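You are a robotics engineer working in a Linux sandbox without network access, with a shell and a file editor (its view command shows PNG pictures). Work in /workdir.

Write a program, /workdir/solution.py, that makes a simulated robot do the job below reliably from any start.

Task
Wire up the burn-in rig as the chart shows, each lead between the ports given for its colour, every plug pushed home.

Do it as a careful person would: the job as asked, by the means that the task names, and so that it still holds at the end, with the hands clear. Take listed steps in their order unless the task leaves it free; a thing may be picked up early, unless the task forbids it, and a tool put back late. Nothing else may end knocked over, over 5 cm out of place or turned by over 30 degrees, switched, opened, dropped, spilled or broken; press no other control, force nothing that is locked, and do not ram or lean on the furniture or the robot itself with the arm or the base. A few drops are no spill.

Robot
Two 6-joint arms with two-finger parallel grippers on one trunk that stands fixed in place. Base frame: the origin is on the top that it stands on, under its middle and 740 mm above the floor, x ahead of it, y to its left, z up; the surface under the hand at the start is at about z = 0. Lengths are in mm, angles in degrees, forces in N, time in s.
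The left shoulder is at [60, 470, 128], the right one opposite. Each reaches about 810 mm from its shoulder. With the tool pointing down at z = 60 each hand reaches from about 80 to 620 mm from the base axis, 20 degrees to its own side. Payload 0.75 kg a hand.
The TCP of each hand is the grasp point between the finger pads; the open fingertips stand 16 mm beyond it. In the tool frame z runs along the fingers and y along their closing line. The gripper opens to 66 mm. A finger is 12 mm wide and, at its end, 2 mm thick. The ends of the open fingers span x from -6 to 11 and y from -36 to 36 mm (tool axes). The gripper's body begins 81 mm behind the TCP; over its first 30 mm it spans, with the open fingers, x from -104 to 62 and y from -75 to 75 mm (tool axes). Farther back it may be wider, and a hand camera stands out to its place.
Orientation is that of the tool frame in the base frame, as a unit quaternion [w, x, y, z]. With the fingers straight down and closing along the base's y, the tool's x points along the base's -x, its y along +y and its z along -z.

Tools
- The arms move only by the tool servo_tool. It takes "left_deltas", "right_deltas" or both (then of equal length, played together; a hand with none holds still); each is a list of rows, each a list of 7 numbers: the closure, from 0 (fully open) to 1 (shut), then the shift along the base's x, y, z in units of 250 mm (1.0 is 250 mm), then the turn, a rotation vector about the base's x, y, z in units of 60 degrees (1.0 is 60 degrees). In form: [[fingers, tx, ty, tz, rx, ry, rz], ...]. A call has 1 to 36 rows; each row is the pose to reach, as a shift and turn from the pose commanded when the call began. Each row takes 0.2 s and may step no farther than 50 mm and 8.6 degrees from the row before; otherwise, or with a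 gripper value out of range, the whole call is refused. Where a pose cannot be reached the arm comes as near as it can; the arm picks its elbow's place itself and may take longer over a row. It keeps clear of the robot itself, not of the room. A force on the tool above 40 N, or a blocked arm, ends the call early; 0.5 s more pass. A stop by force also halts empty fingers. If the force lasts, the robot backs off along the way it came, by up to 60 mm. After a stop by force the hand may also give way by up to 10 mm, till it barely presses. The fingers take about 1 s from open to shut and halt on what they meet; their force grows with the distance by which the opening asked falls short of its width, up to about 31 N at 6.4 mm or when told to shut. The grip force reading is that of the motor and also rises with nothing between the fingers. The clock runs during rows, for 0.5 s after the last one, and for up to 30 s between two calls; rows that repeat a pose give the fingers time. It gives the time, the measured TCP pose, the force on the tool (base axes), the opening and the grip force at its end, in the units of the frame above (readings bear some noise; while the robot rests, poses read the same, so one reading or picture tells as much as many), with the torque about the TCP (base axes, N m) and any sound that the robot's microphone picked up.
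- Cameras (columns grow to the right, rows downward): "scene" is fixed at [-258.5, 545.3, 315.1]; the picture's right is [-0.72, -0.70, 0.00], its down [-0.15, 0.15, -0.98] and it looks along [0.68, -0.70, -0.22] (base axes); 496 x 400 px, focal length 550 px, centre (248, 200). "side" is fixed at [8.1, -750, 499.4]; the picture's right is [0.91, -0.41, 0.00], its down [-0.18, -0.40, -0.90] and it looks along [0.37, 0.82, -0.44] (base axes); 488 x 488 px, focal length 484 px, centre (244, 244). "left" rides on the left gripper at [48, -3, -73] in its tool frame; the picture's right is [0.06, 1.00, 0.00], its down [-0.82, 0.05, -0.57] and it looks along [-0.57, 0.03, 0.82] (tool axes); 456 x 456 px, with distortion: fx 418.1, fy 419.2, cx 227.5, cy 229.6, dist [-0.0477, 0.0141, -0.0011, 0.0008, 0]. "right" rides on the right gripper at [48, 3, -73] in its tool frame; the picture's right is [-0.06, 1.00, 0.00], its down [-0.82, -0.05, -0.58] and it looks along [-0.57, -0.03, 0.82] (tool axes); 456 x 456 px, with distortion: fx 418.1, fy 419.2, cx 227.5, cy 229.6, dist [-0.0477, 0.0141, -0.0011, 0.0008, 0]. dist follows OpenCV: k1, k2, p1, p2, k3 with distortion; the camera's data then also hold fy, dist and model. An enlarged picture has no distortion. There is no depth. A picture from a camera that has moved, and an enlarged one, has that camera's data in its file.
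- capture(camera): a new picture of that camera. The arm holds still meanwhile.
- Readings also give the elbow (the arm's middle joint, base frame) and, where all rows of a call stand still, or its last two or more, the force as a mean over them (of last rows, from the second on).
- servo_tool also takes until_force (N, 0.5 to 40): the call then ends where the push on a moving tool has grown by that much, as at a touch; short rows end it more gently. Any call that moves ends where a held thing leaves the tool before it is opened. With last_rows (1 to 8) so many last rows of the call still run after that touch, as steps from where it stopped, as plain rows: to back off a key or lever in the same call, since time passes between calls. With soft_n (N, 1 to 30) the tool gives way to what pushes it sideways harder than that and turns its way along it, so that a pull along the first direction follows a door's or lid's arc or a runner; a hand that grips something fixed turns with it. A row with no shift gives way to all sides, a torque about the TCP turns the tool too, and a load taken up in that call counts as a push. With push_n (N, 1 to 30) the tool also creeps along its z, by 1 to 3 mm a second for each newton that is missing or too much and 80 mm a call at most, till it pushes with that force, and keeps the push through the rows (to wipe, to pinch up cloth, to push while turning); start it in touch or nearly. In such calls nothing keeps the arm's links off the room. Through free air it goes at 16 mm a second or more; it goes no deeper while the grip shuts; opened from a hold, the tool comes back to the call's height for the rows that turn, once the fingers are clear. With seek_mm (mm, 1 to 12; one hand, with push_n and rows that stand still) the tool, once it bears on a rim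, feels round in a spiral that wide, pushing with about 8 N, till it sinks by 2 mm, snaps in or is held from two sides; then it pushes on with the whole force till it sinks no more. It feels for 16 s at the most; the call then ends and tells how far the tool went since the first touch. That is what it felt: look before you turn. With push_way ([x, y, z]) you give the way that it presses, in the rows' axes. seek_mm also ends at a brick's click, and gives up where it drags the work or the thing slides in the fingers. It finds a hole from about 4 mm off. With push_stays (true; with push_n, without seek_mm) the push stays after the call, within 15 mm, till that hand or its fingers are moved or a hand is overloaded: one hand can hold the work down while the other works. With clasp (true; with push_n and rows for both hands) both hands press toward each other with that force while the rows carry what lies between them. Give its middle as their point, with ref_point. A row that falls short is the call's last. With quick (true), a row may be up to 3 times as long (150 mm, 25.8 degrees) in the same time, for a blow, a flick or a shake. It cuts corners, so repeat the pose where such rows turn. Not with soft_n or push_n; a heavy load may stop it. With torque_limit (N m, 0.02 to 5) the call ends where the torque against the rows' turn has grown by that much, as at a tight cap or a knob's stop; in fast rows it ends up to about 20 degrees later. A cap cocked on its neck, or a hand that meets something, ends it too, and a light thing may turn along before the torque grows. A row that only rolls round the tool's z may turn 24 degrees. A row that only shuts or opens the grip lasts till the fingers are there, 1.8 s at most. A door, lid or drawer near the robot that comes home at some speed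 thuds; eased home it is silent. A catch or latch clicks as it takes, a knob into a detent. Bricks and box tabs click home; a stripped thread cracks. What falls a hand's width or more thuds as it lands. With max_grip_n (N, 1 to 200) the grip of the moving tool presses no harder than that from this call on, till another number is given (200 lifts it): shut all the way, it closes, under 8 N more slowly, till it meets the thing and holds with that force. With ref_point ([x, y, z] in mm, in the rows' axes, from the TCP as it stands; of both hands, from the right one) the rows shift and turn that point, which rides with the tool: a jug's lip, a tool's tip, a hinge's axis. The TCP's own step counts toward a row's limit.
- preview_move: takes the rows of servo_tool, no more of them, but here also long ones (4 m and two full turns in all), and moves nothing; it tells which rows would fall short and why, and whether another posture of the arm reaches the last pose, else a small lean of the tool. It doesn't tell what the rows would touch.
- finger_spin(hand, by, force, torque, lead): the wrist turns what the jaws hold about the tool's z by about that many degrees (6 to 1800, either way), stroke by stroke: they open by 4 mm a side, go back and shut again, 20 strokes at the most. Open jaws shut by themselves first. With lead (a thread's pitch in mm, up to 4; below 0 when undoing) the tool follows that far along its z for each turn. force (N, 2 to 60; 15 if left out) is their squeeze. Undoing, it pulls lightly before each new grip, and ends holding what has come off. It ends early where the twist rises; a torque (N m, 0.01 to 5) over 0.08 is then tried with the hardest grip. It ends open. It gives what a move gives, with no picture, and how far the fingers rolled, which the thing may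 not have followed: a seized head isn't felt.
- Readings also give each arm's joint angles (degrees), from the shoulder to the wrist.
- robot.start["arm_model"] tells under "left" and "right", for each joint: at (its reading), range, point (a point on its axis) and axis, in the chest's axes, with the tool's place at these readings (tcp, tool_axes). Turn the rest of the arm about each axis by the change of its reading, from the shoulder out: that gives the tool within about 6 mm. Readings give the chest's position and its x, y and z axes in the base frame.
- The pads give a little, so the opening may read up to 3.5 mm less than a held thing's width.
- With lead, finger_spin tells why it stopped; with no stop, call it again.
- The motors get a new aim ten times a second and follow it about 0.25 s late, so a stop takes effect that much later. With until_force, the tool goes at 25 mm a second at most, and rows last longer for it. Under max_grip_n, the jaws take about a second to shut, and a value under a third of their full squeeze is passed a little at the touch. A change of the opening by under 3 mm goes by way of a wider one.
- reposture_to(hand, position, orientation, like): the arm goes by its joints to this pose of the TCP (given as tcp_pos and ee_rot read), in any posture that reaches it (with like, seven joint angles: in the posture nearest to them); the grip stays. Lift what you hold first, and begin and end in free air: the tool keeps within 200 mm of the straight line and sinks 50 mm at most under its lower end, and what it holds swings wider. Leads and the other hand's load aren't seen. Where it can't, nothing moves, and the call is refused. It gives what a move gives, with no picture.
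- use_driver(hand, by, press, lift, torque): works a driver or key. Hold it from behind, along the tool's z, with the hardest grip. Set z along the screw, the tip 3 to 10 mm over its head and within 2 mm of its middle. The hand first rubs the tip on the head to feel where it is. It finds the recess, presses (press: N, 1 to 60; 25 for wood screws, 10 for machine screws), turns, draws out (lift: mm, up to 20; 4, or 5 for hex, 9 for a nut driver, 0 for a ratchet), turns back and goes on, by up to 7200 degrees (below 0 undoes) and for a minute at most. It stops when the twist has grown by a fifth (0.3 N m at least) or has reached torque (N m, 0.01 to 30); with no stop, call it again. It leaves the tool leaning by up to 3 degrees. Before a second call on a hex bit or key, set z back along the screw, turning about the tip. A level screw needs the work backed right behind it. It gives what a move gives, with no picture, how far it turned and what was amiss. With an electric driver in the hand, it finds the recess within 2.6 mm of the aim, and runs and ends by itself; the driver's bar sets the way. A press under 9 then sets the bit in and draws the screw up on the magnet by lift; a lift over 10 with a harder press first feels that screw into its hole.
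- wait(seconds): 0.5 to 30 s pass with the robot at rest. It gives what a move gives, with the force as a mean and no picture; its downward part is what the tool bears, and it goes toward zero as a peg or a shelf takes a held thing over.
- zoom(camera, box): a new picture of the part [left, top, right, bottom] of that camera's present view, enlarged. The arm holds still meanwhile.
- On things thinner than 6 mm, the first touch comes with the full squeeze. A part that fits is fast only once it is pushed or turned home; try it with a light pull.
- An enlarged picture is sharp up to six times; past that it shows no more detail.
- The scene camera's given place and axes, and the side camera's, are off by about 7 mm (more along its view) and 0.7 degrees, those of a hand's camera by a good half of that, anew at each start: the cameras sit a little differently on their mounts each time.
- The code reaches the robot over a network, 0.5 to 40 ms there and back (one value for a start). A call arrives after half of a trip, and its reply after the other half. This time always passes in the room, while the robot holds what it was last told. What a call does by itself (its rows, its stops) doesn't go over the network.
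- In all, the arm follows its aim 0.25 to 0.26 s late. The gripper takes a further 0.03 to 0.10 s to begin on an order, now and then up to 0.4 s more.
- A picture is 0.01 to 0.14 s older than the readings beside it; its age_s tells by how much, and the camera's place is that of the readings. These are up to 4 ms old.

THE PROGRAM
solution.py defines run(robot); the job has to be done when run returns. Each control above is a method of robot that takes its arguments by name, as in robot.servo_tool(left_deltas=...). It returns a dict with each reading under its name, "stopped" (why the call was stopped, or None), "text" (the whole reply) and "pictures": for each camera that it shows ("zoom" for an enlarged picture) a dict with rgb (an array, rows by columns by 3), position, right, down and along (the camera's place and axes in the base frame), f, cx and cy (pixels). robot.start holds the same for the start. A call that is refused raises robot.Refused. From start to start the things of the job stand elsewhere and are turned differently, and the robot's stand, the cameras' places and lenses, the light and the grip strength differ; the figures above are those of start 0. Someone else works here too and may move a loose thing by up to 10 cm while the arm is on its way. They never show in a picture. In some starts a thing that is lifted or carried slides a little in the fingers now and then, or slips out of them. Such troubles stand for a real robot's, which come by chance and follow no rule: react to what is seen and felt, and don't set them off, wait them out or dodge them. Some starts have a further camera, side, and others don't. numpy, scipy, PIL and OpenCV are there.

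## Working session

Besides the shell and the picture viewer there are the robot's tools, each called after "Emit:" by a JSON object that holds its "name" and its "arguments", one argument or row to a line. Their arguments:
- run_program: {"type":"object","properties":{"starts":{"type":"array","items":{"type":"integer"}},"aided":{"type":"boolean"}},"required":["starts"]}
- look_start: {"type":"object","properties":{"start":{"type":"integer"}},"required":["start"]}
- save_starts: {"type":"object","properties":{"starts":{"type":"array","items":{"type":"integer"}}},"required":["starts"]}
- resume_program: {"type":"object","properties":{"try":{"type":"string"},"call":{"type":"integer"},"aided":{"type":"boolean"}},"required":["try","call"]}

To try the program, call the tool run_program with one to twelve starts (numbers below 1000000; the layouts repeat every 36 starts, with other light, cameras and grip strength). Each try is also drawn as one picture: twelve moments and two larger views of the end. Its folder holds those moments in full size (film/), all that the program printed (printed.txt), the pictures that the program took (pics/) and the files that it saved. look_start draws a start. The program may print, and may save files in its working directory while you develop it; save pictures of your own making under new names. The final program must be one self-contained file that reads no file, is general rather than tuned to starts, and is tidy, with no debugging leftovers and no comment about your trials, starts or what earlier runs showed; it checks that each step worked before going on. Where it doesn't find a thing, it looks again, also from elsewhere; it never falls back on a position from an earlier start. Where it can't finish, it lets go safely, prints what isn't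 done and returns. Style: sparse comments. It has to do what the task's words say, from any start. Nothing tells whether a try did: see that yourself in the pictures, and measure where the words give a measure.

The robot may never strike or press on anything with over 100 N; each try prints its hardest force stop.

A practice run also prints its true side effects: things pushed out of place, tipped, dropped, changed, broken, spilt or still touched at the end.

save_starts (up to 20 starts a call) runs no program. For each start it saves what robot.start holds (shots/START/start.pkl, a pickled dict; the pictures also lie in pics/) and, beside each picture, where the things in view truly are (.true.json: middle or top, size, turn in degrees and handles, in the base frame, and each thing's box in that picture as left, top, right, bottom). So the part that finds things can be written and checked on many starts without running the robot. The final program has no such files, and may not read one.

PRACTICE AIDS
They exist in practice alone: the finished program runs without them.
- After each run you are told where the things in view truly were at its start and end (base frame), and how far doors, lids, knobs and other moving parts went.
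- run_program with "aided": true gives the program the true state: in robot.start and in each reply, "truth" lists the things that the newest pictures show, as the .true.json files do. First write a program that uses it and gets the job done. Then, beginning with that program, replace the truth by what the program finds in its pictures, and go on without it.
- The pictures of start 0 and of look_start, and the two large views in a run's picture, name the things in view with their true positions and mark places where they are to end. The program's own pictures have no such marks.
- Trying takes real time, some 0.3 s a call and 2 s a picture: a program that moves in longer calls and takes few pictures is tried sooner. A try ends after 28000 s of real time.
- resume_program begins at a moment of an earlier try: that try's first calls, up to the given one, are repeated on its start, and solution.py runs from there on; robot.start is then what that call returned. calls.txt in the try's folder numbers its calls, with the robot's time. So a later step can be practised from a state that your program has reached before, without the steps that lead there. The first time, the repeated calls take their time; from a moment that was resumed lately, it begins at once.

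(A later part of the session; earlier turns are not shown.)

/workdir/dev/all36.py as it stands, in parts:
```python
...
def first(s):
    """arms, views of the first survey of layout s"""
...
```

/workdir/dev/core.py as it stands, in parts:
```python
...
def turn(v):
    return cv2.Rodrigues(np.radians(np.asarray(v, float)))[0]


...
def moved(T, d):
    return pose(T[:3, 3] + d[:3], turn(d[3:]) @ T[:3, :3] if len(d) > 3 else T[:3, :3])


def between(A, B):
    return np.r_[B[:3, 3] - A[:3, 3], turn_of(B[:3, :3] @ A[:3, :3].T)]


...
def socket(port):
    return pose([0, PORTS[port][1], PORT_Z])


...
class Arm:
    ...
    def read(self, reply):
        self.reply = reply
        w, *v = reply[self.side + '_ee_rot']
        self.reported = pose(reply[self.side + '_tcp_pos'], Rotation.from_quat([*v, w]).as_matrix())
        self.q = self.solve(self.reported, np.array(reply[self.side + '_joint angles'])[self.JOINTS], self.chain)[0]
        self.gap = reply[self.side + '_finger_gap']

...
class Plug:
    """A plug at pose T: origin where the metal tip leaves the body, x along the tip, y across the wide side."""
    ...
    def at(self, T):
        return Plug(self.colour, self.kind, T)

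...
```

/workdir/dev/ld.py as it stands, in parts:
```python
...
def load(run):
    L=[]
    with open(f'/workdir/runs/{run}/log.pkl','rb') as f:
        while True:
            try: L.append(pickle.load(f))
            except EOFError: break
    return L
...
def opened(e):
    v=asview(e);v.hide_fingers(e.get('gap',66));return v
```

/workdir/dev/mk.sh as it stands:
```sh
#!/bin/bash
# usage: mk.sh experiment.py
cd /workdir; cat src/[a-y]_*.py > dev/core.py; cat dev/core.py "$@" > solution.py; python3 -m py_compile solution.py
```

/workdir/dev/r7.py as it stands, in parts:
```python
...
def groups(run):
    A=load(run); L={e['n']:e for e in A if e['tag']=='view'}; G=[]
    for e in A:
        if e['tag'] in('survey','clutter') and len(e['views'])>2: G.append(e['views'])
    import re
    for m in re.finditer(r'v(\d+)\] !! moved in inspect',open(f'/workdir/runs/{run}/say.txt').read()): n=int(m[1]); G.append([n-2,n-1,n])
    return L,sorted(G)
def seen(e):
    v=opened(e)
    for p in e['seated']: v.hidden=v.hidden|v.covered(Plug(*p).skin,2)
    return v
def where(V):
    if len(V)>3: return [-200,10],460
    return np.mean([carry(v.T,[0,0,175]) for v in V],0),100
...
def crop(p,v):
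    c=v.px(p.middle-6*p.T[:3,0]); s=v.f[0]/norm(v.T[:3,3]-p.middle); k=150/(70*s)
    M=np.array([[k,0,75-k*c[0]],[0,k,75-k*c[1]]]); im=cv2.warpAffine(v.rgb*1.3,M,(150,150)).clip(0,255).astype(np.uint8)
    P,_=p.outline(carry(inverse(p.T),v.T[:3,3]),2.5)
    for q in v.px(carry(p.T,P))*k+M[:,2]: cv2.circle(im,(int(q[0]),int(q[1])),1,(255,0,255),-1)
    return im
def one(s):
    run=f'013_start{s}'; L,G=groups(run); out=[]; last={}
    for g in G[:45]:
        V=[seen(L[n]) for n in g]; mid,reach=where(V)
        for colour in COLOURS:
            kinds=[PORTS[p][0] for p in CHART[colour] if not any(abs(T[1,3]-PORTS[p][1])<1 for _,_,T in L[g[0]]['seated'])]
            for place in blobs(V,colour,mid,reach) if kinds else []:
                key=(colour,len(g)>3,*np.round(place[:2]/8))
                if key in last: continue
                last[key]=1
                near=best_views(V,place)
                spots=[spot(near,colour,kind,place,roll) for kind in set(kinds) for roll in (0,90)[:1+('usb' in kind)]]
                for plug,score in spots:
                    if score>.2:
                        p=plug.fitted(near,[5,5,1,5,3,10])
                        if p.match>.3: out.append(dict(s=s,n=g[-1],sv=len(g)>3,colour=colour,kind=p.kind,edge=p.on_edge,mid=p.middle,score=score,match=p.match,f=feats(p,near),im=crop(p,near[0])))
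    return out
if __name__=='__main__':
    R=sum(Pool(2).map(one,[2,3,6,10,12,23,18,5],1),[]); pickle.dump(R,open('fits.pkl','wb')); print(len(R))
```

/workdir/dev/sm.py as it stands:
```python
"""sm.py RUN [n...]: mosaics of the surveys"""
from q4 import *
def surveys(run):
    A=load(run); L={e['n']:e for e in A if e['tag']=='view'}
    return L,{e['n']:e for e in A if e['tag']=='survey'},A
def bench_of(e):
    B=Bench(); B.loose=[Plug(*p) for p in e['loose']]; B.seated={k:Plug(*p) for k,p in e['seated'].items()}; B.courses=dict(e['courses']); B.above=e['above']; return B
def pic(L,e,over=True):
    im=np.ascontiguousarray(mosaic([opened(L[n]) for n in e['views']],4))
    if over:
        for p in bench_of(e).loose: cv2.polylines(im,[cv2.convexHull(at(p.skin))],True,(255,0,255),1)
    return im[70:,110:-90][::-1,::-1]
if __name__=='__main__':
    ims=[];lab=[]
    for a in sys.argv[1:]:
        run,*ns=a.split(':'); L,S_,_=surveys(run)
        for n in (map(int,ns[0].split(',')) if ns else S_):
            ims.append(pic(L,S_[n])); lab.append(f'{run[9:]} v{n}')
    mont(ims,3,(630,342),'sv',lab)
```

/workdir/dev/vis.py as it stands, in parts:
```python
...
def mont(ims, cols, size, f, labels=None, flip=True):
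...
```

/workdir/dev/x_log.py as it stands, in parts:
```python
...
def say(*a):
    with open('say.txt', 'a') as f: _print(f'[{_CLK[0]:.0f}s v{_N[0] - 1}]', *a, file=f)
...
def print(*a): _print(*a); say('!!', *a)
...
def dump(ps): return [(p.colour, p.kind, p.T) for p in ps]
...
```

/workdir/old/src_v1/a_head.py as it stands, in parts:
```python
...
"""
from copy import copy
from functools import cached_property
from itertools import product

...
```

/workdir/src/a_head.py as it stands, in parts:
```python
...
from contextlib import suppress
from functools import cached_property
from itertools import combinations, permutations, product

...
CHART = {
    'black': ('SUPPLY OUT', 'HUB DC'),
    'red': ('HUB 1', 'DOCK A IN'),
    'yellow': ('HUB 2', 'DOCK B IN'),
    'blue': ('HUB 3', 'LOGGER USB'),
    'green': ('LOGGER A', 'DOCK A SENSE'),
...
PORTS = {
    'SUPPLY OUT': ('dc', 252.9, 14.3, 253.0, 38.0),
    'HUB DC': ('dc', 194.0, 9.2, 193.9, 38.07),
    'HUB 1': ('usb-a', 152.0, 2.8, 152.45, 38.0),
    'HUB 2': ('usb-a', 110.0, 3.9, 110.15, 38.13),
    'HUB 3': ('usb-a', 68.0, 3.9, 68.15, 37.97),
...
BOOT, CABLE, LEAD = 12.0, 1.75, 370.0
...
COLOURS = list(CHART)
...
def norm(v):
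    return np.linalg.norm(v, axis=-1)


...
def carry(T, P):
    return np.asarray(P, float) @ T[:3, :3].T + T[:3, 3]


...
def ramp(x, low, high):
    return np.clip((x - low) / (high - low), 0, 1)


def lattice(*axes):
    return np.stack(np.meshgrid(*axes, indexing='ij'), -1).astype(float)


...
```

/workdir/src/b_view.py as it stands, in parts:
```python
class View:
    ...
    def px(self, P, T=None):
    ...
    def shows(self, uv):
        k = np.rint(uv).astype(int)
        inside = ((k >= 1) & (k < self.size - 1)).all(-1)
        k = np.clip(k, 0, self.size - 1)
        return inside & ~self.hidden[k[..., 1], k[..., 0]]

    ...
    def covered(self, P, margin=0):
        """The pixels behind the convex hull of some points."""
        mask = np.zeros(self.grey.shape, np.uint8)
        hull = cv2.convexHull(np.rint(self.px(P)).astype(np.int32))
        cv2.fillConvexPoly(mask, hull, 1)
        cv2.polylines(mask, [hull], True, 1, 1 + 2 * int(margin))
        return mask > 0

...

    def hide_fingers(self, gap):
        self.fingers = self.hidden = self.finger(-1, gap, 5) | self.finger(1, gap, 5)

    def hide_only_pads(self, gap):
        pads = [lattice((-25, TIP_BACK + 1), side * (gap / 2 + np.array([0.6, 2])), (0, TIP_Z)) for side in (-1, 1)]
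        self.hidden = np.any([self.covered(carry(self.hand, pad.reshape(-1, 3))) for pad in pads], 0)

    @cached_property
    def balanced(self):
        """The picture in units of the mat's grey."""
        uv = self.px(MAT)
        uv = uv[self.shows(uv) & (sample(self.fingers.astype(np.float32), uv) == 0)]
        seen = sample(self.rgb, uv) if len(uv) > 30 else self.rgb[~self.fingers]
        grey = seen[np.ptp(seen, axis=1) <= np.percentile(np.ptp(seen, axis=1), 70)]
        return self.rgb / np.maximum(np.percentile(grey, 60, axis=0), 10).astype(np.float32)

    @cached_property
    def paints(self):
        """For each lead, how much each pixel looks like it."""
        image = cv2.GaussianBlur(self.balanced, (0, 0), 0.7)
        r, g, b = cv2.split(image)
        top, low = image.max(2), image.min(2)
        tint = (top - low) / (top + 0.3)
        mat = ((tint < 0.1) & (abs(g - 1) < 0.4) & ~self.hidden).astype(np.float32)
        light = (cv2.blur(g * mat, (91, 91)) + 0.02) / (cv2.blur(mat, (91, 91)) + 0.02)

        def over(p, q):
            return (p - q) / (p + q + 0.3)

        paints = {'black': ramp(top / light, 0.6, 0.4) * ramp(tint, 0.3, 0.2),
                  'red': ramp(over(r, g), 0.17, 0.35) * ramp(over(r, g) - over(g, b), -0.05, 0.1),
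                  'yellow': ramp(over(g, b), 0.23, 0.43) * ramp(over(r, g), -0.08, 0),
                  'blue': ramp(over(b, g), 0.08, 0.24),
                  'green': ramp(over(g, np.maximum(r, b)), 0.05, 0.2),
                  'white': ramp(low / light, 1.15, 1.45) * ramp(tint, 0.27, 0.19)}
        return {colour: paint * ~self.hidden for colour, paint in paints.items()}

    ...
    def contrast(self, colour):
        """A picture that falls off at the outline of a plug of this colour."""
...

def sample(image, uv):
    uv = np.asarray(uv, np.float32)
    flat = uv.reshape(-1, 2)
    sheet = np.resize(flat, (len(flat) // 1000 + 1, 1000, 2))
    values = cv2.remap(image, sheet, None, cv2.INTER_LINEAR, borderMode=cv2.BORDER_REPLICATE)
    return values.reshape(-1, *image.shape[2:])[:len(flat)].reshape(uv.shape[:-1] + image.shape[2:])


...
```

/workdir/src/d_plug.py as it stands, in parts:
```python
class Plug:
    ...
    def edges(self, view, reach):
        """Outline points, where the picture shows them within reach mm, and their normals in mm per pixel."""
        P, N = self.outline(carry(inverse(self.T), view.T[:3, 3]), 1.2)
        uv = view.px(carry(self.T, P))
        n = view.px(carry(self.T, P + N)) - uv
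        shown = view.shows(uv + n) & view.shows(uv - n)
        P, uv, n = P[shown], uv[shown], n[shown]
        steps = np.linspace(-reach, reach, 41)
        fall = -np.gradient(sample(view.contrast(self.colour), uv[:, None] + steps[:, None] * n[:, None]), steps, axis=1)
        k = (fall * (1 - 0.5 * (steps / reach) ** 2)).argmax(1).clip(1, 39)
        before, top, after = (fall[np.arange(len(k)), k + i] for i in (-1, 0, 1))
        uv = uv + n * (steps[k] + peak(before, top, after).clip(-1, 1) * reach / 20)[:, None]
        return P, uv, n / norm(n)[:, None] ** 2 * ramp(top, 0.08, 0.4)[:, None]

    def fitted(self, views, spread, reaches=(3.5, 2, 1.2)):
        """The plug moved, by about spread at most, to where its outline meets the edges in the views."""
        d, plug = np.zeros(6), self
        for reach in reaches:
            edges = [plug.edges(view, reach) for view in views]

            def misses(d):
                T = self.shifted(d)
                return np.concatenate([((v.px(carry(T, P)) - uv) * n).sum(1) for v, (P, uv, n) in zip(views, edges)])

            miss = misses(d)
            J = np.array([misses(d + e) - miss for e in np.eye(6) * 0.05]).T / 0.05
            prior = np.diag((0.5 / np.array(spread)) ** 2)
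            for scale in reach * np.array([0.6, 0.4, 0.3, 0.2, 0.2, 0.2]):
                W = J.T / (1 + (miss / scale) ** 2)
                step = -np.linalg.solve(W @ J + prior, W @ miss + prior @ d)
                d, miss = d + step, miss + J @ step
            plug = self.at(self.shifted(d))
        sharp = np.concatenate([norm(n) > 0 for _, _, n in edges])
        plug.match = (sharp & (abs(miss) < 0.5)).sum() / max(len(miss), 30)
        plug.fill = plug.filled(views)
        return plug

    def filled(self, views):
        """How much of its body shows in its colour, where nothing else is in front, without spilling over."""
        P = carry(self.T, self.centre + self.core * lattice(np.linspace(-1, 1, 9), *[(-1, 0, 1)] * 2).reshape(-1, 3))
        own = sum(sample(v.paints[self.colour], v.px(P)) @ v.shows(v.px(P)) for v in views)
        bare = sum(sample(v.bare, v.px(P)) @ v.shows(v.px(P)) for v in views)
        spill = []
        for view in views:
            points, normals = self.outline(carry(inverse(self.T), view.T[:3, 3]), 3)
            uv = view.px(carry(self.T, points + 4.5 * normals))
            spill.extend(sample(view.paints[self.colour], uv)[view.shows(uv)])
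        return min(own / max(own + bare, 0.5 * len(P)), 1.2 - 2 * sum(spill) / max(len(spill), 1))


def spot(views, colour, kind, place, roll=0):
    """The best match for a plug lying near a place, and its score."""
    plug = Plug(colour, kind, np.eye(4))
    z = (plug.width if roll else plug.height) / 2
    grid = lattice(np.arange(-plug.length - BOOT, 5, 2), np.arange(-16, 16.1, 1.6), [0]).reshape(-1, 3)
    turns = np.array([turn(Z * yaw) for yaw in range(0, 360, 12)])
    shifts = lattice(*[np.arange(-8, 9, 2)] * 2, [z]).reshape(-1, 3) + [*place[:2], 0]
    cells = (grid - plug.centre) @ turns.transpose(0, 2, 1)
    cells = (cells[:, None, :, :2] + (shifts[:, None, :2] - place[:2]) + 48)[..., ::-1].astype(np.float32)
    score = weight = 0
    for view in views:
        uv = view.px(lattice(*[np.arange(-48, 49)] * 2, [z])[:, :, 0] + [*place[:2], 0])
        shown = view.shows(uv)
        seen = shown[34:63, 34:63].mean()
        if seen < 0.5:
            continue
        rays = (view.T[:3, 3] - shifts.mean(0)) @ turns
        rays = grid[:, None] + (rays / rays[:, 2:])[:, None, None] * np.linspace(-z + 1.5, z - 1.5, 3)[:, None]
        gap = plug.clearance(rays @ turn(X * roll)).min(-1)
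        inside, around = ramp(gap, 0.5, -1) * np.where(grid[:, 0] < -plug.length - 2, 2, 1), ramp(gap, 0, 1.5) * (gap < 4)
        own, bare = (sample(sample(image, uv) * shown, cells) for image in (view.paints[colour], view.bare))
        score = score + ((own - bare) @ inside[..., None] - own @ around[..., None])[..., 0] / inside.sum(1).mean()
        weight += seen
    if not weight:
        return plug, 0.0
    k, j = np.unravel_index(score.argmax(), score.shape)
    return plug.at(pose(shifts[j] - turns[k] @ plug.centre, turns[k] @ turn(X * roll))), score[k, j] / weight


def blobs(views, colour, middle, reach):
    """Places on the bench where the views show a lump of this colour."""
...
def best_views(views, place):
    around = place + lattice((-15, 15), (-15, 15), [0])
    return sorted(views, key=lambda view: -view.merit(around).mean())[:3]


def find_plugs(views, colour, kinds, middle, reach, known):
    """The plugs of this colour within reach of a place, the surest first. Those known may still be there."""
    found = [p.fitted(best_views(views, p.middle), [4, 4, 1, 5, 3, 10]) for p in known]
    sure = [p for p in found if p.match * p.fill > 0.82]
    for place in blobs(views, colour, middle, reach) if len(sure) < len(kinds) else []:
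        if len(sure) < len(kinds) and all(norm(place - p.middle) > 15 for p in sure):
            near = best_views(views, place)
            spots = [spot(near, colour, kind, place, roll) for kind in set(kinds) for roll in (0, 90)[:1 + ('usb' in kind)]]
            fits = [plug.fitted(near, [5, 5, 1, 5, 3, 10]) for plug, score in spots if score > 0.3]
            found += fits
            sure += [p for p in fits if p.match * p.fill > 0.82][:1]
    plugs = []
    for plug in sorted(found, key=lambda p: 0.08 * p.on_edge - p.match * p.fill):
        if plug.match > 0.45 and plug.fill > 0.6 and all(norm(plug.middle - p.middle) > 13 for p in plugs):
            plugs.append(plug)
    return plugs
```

View /workdir/v/sv.png

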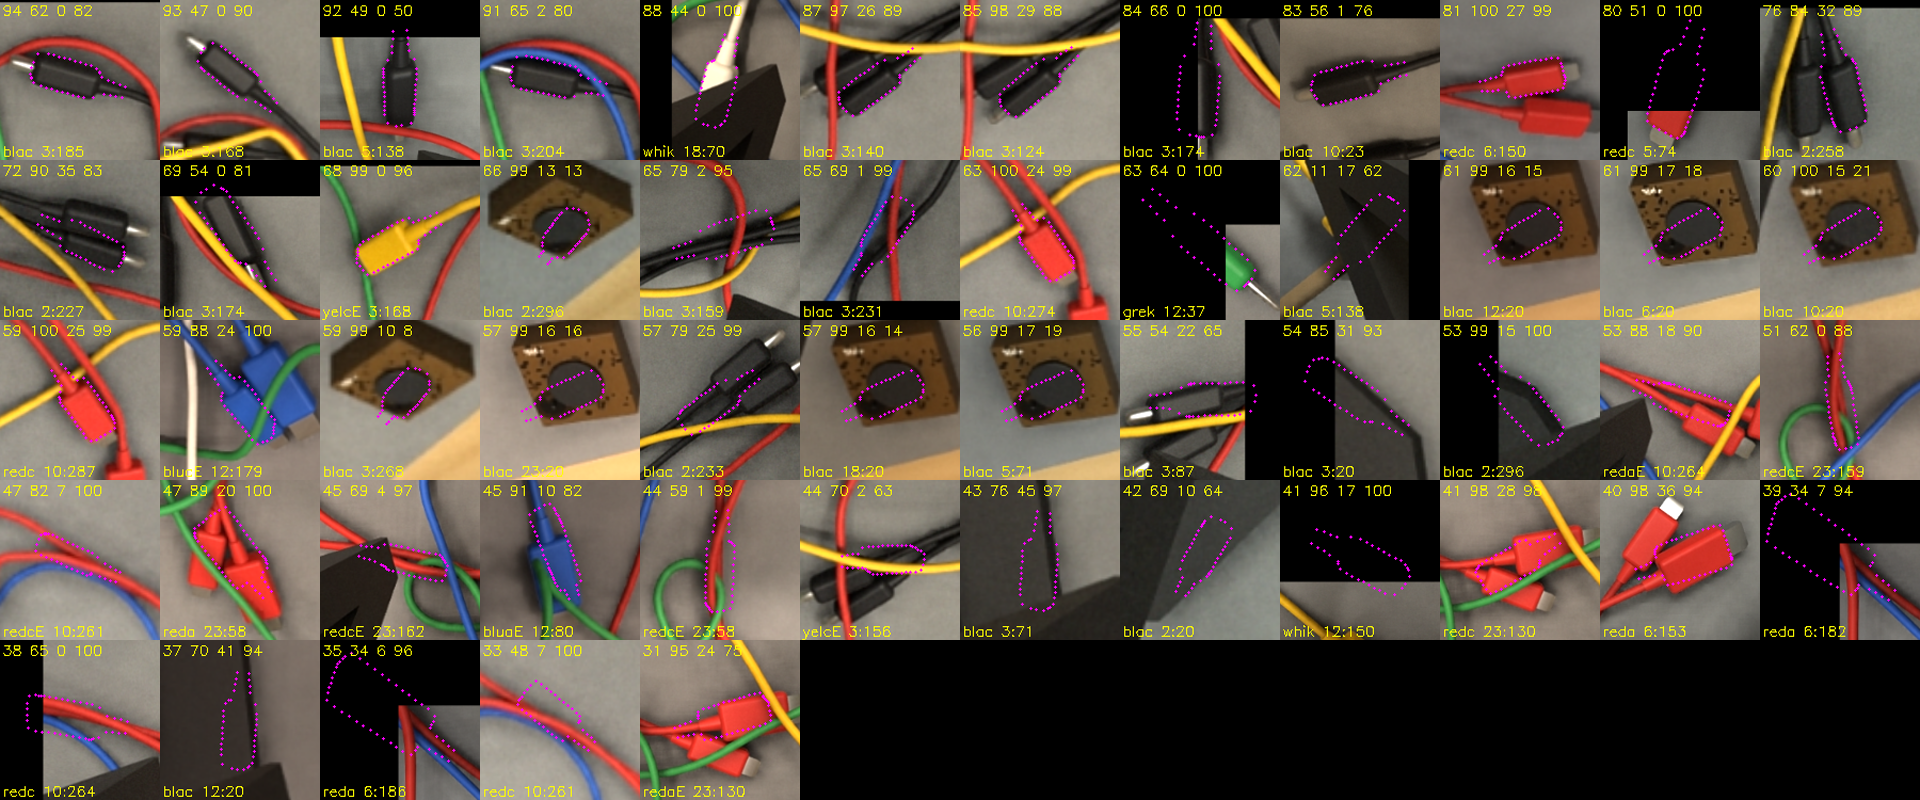

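```bash
cd /workdir; python3 - <<'E'
import re
def sub(f,a,b):
    s=open(f).read(); assert s.count(a)==1,(f,a); open(f,'w').write(s.replace(a,b))
f='src/a_head.py'
sub(f,"from functools import cached_property\n","from copy import copy\nfrom functools import cached_property, lru_cache\n")
f='src/b_view.py'
sub(f,'''    @cached_property
    def balanced(self):''','''    def without(self, plugs):
        """The same picture with these plugs blanked out."""
        view = copy(self)
        view.hidden = np.any([self.hidden, *(self.covered(plug.skin, 1) for plug in plugs)], 0)
        return view

    @cached_property
    def balanced(self):''')
s=open(f).read()
a=s.index("        paints = {'black'"); b=s.index("def sample(")
s=s[:a]+'''        black, shiny = (ramp(top / light, *limits) * ramp(tint, 0.3, 0.2) * ~self.fingers
                        for limits in ((0.6, 0.4), (0.76, 0.62)))
        return {'black': np.maximum(black, shiny * cv2.morphologyEx(black, cv2.MORPH_CLOSE, np.ones((19, 19)))),
                'red': ramp(over(r, g), 0.17, 0.35) * ramp(over(r, g) - over(g, b), -0.05, 0.1),
                'yellow': ramp(over(g, b), 0.23, 0.43) * ramp(over(r, g), -0.08, 0),
                'blue': ramp(over(b, g), 0.08, 0.24),
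                'green': ramp(over(g, np.maximum(r, b)), 0.05, 0.2),
                'white': ramp(low / light, 1.15, 1.45) * ramp(tint, 0.27, 0.19)}

    @cached_property
    def bare(self):
        """How much each pixel shows no lead at all."""
        return 1 - np.max(list(self.paints.values()), 0)

    @cached_property
    def contrasts(self):
        """For each lead, a picture that falls off at the outline of its plugs."""
        return {**self.paints, 'black': -np.log(cv2.GaussianBlur(self.grey, (0, 0), 0.8) + 8),
                'white': 1.5 * cv2.GaussianBlur(self.balanced.min(2), (0, 0), 0.8)}


'''+s[b:]
open(f,'w').write(s)
f='src/d_plug.py'
sub(f,"view.contrast(self.colour)","view.contrasts[self.colour]")
s=open(f).read()
a=s.index("    def filled("); b=s.index("def spot(")
s=s[:a]+'''    def filled(self, views):
        """How well its body and its boot show in its colour, where nothing else is in front."""
        body = self.centre + self.core * lattice(np.linspace(-1, 1, 9), *[(-1, 0, 1)] * 2).reshape(-1, 3)
        boot = -X * np.arange(self.length + 2, self.length + BOOT + 4)[:, None]
        shares = []
        for P in (carry(self.T, body), carry(self.T, boot)):
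            own, bare, shown = sum(np.array([sample(v.paints[self.colour], v.px(P)), sample(v.bare, v.px(P)),
                                             np.ones(len(P))]) @ v.shows(v.px(P)) for v in views)
            shares.append((own / max(own + bare, 0.7 * shown, 0.7 * len(P)), 1 - bare / max(shown, 1)))
        return min(shares[0][0], 1.3 * shares[1][1])

    @property
    def score(self):
        return self.match * self.fill - 0.06 * self.on_edge


'''+s[b:]
s=s.replace("def spot(views, colour, kind, place, roll=0):","def spot(views, colour, kind, place, roll, lift):")
s=s.replace('''"""The best match for a plug lying near a place, and its score."""''','''"""The best match for a plug near a place, lift mm above the bench, and how good it is."""''')
s=s.replace("lattice(*[np.arange(-8, 9, 2)] * 2, [z])","lattice(*[np.arange(-10, 11, 2.5)] * 2, [z + lift])")
s=s.replace("lattice(*[np.arange(-48, 49)] * 2, [z])","lattice(*[np.arange(-48, 49)] * 2, [z + lift])")
a=s.index("def find_plugs(")
s=s[:a]+'''def refitted(views, plug):
    return plug.fitted(best_views(views, plug.middle), [5, 5, 2, 5, 3, 10])


def candidates(views, colour, kinds, middle, reach, known):
    """Batches of plugs that the views may show: first those known, then at each lump, on the bench and above it."""
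    yield [refitted(views, plug) for plug in known]
    for lift, place in product((0, 6, 13), blobs(views, colour, middle, reach)):
        spots = [spot(best_views(views, place), colour, kind, place, roll, lift)
                 for kind in set(kinds) for roll in (0, 90)[:1 + ('usb' in kind)]]
        yield [refitted(views, plug) for plug, score in spots if score > 0.3]


def find_plugs(views, colour, kinds, middle, reach, known):
    """The likeliest plugs of this colour within reach of a place, the surest first."""
    plugs, rest = [], views
    for _ in kinds:
        found = []
        for batch in candidates(rest, colour, kinds, middle, reach, known):
            found += [plug for plug in batch if all(norm(plug.middle - p.middle) > 9 for p in plugs)]
            if any(plug.score > 0.78 for plug in found):
                break
        found = [plug for plug in found if plug.score > 0.3]
        if not found:
            break
        plugs.append(max(found, key=lambda p: p.score))
        rest = [view.without(plugs) for view in views]
    if len(plugs) == 2 and norm(plugs[0].middle - plugs[1].middle) < 40:
        plugs[0] = refitted([view.without(plugs[1:]) for view in views], plugs[0])
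    return sorted(plugs, key=lambda p: -p.score)


'''
open(f,'w').write(s)
E
dev/mk.sh dev/x_log.py; cd dev; cat > r9.py <<'E'
from r7 import *
import time
CASES={2:[227,230,233,258,261,296,98],3:[71,87,97,111,124,140,159,168,171,174,204,231,243,257],6:[77,80,93,112,150,153,182,186],10:[23,261,264,274,287],12:[20,37,80,150,179,250],23:[58,71,130,159,162],18:[70,112,124],5:[74,138]}
def one(s):
    L,G=groups(f'013_start{s}'); out=[]
    for g in G:
        if g[-1] not in CASES[s]: continue
        V=[seen(L[n]) for n in g]; mid,reach=where(V); t=time.time()
        for colour in COLOURS:
            kinds=[PORTS[p][0] for p in CHART[colour] if not any(abs(T[1,3]-PORTS[p][1])<1 for _,_,T in L[g[0]]['seated'])]
            for p in find_plugs(V,colour,kinds,mid,reach,[]):
                out.append(dict(s=s,n=g[-1],sv=len(g)>3,colour=colour,kind=p.kind,edge=p.on_edge,mid=p.middle,score=p.score,match=p.match,fill=p.fill,im=crop(p,best_views(V,p.middle)[0])))
        print(round(time.time()-t),end=' ',flush=True)
    return out
if __name__=='__main__':
    R=sum(Pool(2).map(one,list(CASES),1),[]); pickle.dump(R,open('fits2.pkl','wb'))
    B=sorted([b for b in R if b['score']<.72],key=lambda b:-b['score']); print(len(R),len(B)); ims=[]
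    for b in B[:72]:
        im=np.ascontiguousarray(b['im'])
        cv2.putText(im,'%d %d %d z%d'%(100*b['score'],100*b['match'],100*b['fill'],b['mid'][2]),(2,14),0,.45,(255,255,0),1); cv2.putText(im,f"{b['colour'][:3]}{b['kind'][-1]}{'E'*bool(b['edge'])} {b['s']}:{b['n']}{'s'*b['sv']}",(2,146),0,.45,(255,255,0),1); ims.append(im[::-1,::-1])
    mont(ims,12,160,'sv',['']*len(ims))
E
time OMP_NUM_THREADS=1 python3 r9.py
```

```text
7 2 1 10 3 3 3 1 3 8 8 11 6 7 7 4 10 9 3 4 12 3 0 0 0 1 6 3 1 1 8 2 4 10 4 1 13 3 23 12 1 3 1 1 2 2 21 19 13 11 182 38
real	2m53.399s
user	4m52.221s
sys	0m7.458s
```

View /workdir/v/sv.png

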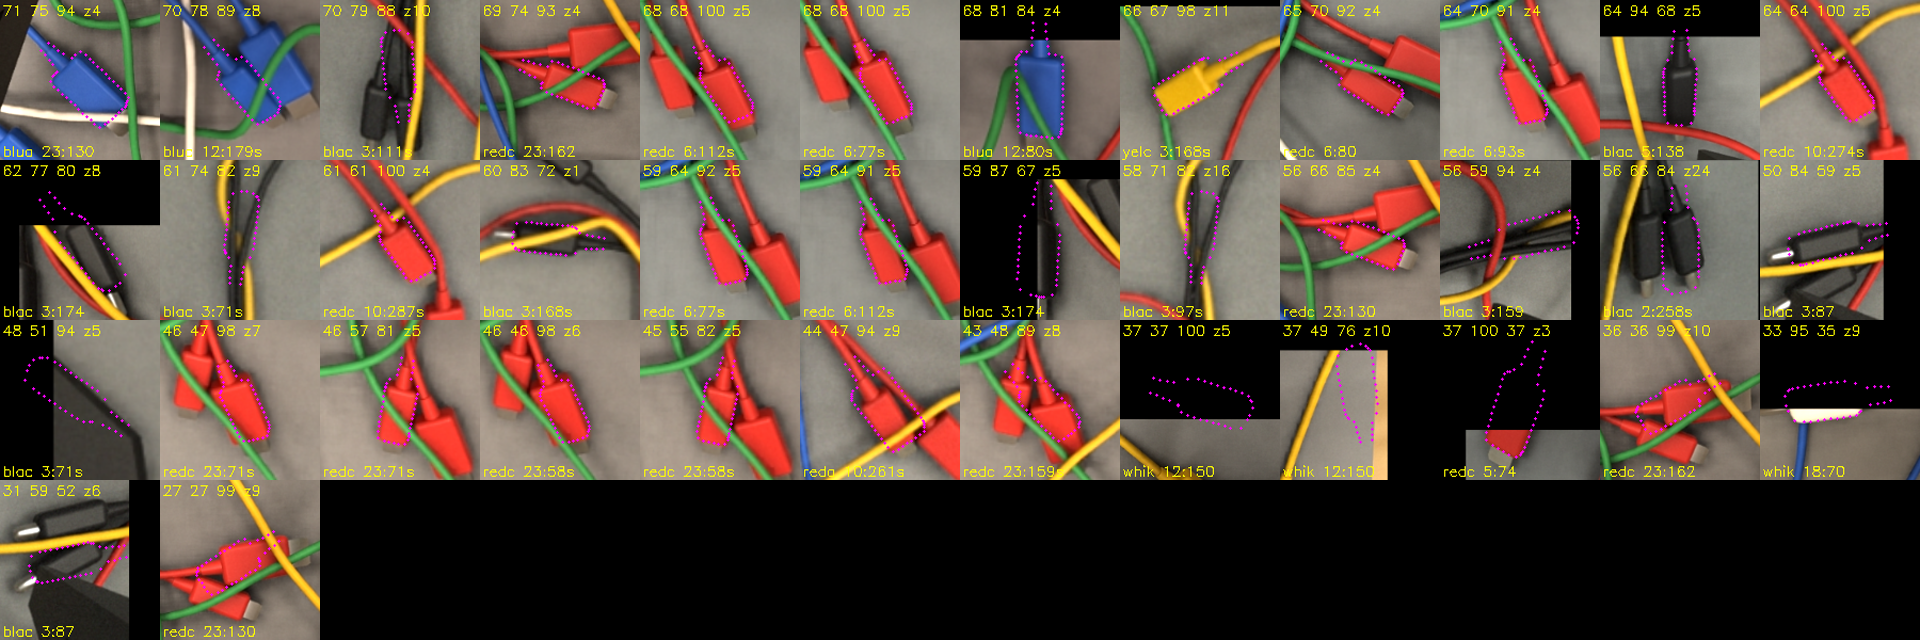

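```bash
cd /workdir; cat > dev/ed.py <<'E'
def sub(f,a,b):
    f='/workdir/src/'+f; s=open(f).read(); assert s.count(a)==1,(f,s.count(a),a); open(f,'w').write(s.replace(a,b))
def cut(f,a,b,new):
    f='/workdir/src/'+f; s=open(f).read(); i=s.index(a); j=s.index(b,i) if b else len(s); open(f,'w').write(s[:i]+new+s[j:])
E
cd dev; python3 - <<'E'
from ed import *
f='d_plug.py'
sub(f,'''"""Outline points, where the picture shows them within reach mm, and their normals in mm per pixel."""''','''"""Outline points and normals, where the picture shows them within reach mm, and mm per pixel across."""''')
sub(f,"P, uv, n = P[shown], uv[shown], n[shown]","P, N, uv, n = P[shown], N[shown], uv[shown], n[shown]")
sub(f,"return P, uv, n / norm(n)","return P, N, uv, n / norm(n)")
sub(f,"for v, (P, uv, n) in zip","for v, (P, _, uv, n) in zip")
cut(f,"        sharp = np.concatenate","        plug.fill =",'''        sharp, weight = np.hstack([[norm(n) > 0, 1 + 2.5 * abs(N[:, 0])] for _, N, _, n in edges])
        plug.match = (sharp * weight) @ (abs(miss) < 0.5) / max(weight.sum(), 50)
''')
sub(f,"z = (plug.width if roll else plug.height) / 2","z = abs(turn(X * roll)[2]) @ plug.core + plug.radius")
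cut(f,"def candidates(",None,'''def candidates(views, colour, kinds, middle, reach, known):
    """Batches of plugs that the views may show: those known, those lying at a lump of the colour, those propped up."""
    yield [refitted(views, plug) for plug in known if plug.kind in kinds]
    askew = (0, 45, 90, 135)
    for (lift, rolls), place in product([(0, (0, 90)), (3, askew), (11, askew)], blobs(views, colour, middle, reach)):
        spots = [spot(best_views(views, place), colour, kind, place, roll, lift)
                 for kind in set(kinds) for roll in (rolls if 'usb' in kind else [0])]
        yield [refitted(views, plug) for plug, score in spots if score > 0.3]


def find_plugs(views, colour, kinds, middle, reach, known):
    """The likeliest plugs of this colour and these kinds within reach of a place."""
    plugs, rest, kinds = [], views, list(kinds)
    while kinds:
        found = []
        for batch in candidates(rest, colour, kinds, middle, reach, known):
            found += [p for p in batch if p.score > 0.3 and all(norm(p.middle - q.middle) > 9 for q in plugs)]
            if any(plug.score > 0.78 for plug in found):
                break
        if not found:
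            break
        plugs.append(max(found, key=lambda p: p.score))
        kinds.remove(plugs[-1].kind)
        rest = [view.without(plugs) for view in views]
    if len(plugs) == 2 and norm(plugs[0].middle - plugs[1].middle) < 40:
        plugs[0] = refitted([view.without(plugs[1:]) for view in views], plugs[0])
    return plugs


''')
sub(f,"[5, 5, 2, 5, 3, 10])","[5, 5, 2, 8, 4, 10])")
sub(f,"- 0.06 * self.on_edge","- 0.06 * abs(self.T[2, 1]) * ('usb' in self.kind)")
E
./mk.sh dev/x_log.py; time OMP_NUM_THREADS=1 python3 r9.py
```

```text
6 2 9 1 3 3 4 2 2 8 7 5 14 6 4 10 10 13 3 4 3 0 0 0 3 14 6 5 4 3 1 1 4 4 10 1 9 2 25 11 1 2 1 0 2 2 21 16 14 10 183 41
real	2m55.545s
user	4m56.567s
sys	0m7.541s
```

View /workdir/v/sv.png

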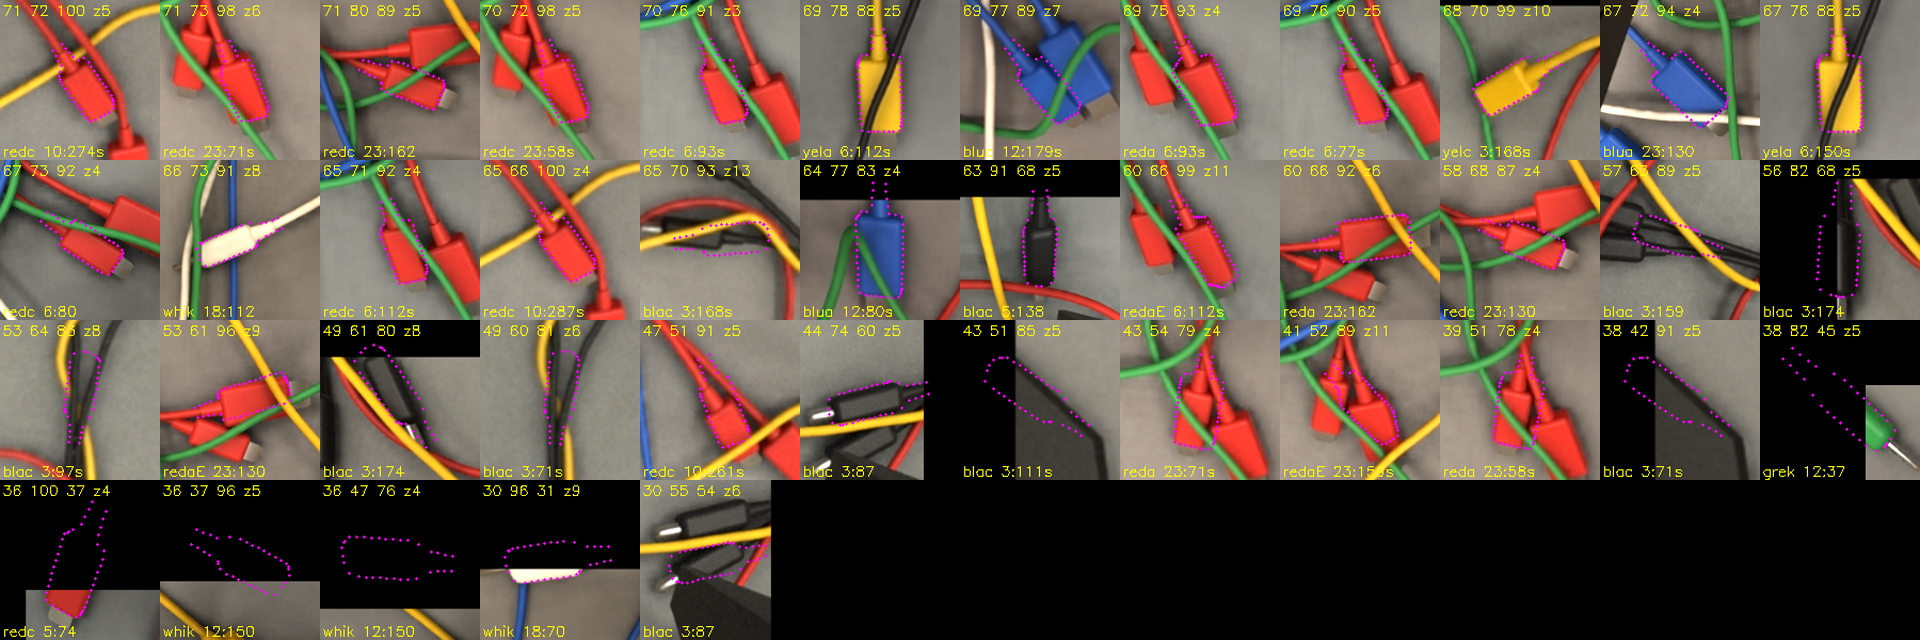

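```bash
cd /workdir/dev; cat > s1.py <<'E'
from r7 import *
import re
def one(s):
    run=f'013_start{s}'; L={e['n']:e for e in load(run) if e['tag']=='view'}; txt=open(f'/workdir/runs/{run}/say.txt').read(); out=[]
    ms=list(re.finditer(r'v(\d+)\] check 12\n\[\d+s v(\d+)\]',txt))
    for m in ms[:1]+ms[1:][-1:]:
        for k,n in enumerate(range(int(m[1])+1,int(m[2]),2)):
            V=[opened(L[n]),opened(L[n+1])]; y=carry(V[0].T,[0,0,190])[1]; port=min(PORTS,key=lambda p:abs(PORTS[p][1]-y))
            home=Plug(next(c for c in COLOURS if port in CHART[c]),PORTS[port][0],socket(port))
            guesses = [home.T, *(moved(home.T, [-4, 0, 0, 0, -pitch, yaw]) for pitch in (0, 9) for yaw in (0, -15, 15))]
            fits = [home.at(T).fitted(V, [3, 2, 2, 3, 6, 8]) for T in guesses]
            p = max(fits, key=lambda p: p.match + 0.05 * (p is fits[0]))
            out.append((s,n,port,p.match,between(home.T,p.T),fits[0].match,between(home.T,fits[0].T),[crop(p,v) for v in V]))
    return out
if __name__=='__main__':
    R=sum(Pool(2).map(one,[0,5,6,12,18,21,22,23,24],1),[]); ims=[];lab=[]
    print(len(R),np.percentile([r[4][0] for r in R],[5,25,50,75,95]),np.percentile([r[3] for r in R],[0,5,25,50]))
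    for r in R:
        if r[3]<.55 or abs(r[4][0])>.9: print(*r[:3],round(r[3],2),r[4],round(r[5],2),r[6][:3]); ims+=[i[::-1,::-1] for i in r[7]]; lab+=[f'{r[0]}:{r[1]}','']
    mont(ims[:24],8,240,'sv',lab)
E
OMP_NUM_THREADS=1 python3 s1.py; grep -B3 -A8 -m1 'slid' ../runs/013_start24/say.txt | cut -c1-150;  grep -B3 -A12 -m1 'slid' ../runs/013_start5/say.txt | cut -c1-150
```

```text
126 [-0.85 -0.21  0.04  0.33  0.83] [0.73 0.78 0.93 0.96]
0 206 SUPPLY OUT 0.76 [ 0.99 -0.24  1.42 -2.49 -2.36 -0.03] 0.67 [ 1.37 -0.14  6.36]
0 210 HUB 1 0.97 [-1.34 -0.69  1.02 -1.73  0.44  5.78] 0.97 [-1.34 -0.69  1.02]
0 214 SUPPLY OUT 0.78 [ 1.51 -0.03  1.16 -2.54 -2.76  0.15] 0.78 [ 1.51 -0.03  1.16]
5 185 HUB 3 0.95 [-1.01 -0.1   0.71  0.73  0.59 -0.51] 0.95 [-1.01 -0.1   0.71]
6 233 HUB DC 0.81 [ 0.93  0.06 -0.81 -1.15  0.78 -0.06] 0.81 [ 0.93  0.06 -0.81]
6 235 HUB 1 0.97 [-1.07 -0.69  0.81 -1.9  -0.04  6.61] 0.97 [-1.07 -0.69  0.81]
18 170 SUPPLY OUT 0.82 [ 0.99 -0.45  0.73 -2.81 -1.75 -0.64] 0.76 [ 1.33 -0.41  0.76]
18 192 LOGGER B 0.96 [-1.65 -0.01  0.5   1.81  1.62 -0.91] 0.96 [-1.65 -0.01  0.5 ]
21 173 SUPPLY OUT 0.78 [ 1.76 -0.17  0.52 -2.63 -1.1  -0.33] 0.78 [ 1.76 -0.17  0.52]
22 189 SUPPLY OUT 0.77 [-1.44 -0.28  0.11 -2.34 -0.78  2.5 ] 0.77 [-1.44 -0.28  0.11]
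22 202 SUPPLY OUT 0.8 [ 0.99 -0.04  1.99 -2.26 -5.08  0.09] 0.8 [ 0.99 -0.04  1.99]
24 179 LOGGER A 0.97 [-1.19  0.11  0.79  1.11 -0.6  -0.88] 0.97 [-1.19  0.11  0.79]
[129s v28]   pick tilt 25 yaw -50 low 0.8 gap 24 run 0 back 0 cost 0.0 harm 0.0
[140s v29]   down [-66.7 182.5  19. ] [ 0.8  0.6  0.6  0.1 -0.2 -0.2] [-1.9  1.4  0.9]
[141s v29]   grip 10.8 low 1.8
[147s v30]   in hand [  5.5   0.   -1.7   0.  -10.4  -0.2]  !! slid
[152s v30]   press 3.0 [-1.9  0.2 -0.5  0.2  0.3  0.1] [-8.3  3.4 -0. ]
[153s v30]   press 6.0 [-0.6  0.2 -0.6  0.   0.7  0.2] [-14.6   6.    0.9]
[155s v30]   press 9.0 [-0.1  0.1 -0.6 -0.1  0.7  0.2] [-17.9   3.9   1.2]
[156s v30]   press 12.0 [ 0.2  0.1 -0.8 -0.2  0.8  0.4] [-19.5   3.6  -0.1]
[157s v30]   press 15.0 [ 0.6 -0.  -0.9 -0.4  0.8  0.7] [-20.9   0.1   0.9]
[157s v30]   !! push failed
[159s v31]   in hand [ 0.4  0.  -1.4 -0.   4.5  0.1]  
[167s v31]   press 3.0 [-3.2 -0.2  0.8 -0.1  0.2  0.1] [-9.5  3.6  0.8]
[90s v23]   pick tilt 25 yaw -27 low 0.8 gap 24 run 0 back 0 cost 0.0 harm 0.0
[98s v24]   down [-75.6 180.   19. ] [-0.5  0.7 -0.5 -0.1  0.1 -0.2] [-0.7  1.9  1.3]
[99s v24]   grip 10.8 low 0.4
[105s v25]   in hand [ 5.2  0.3 -1.8  0.  -9.1 -0.4]  !! slid
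[111s v25]   press 3.0 [-2.9  0.4 -1.1 -0.   0.6 -0.1] [-4.9 -0.6 -1.7]
[112s v25]   press 6.0 [-0.6  0.2 -0.9  0.   0.7  0.2] [-10.5   2.4  -1. ]
[114s v25]   press 9.0 [ 0.1  0.3 -1.4 -0.1  0.9  0.5] [-14.5   1.2   1.1]
[115s v25]   press 12.0 [ 0.5  0.4 -1.5 -0.2  1.1  0.4] [-18.6   1.1  -0.1]
[116s v25]   press 15.0 [ 1.   0.5 -1.3 -0.3  1.1  0.6] [-19.9   0.7  -1.4]
[116s v25]   !! push failed
[118s v26]   in hand [ 0.1  0.  -0.7 -0.   2.1 -0.2]  
[124s v26]   press 3.0 [-3.5  0.1  1.3 -0.1  0.5  0.2] [-9.8  3.9  0.1]
[125s v26]   press 6.0 [-0.6  0.3 -1.2  0.   0.7  0.2] [-9.7  1.9 -2.6]
[127s v26]   press 9.0 [ 0.3  0.3 -1.2 -0.   1.1  0.5] [-14.5   1.4  -2. ]
[128s v26]   press 12.0 [ 0.8  0.4 -1.2 -0.1  1.1  0.3] [-16.4   0.   -1.4]
[129s v26]   press 15.0 [ 1.4  0.4 -1.1 -0.4  1.1  0.7] [-17.4  -2.1  -2.1]
```

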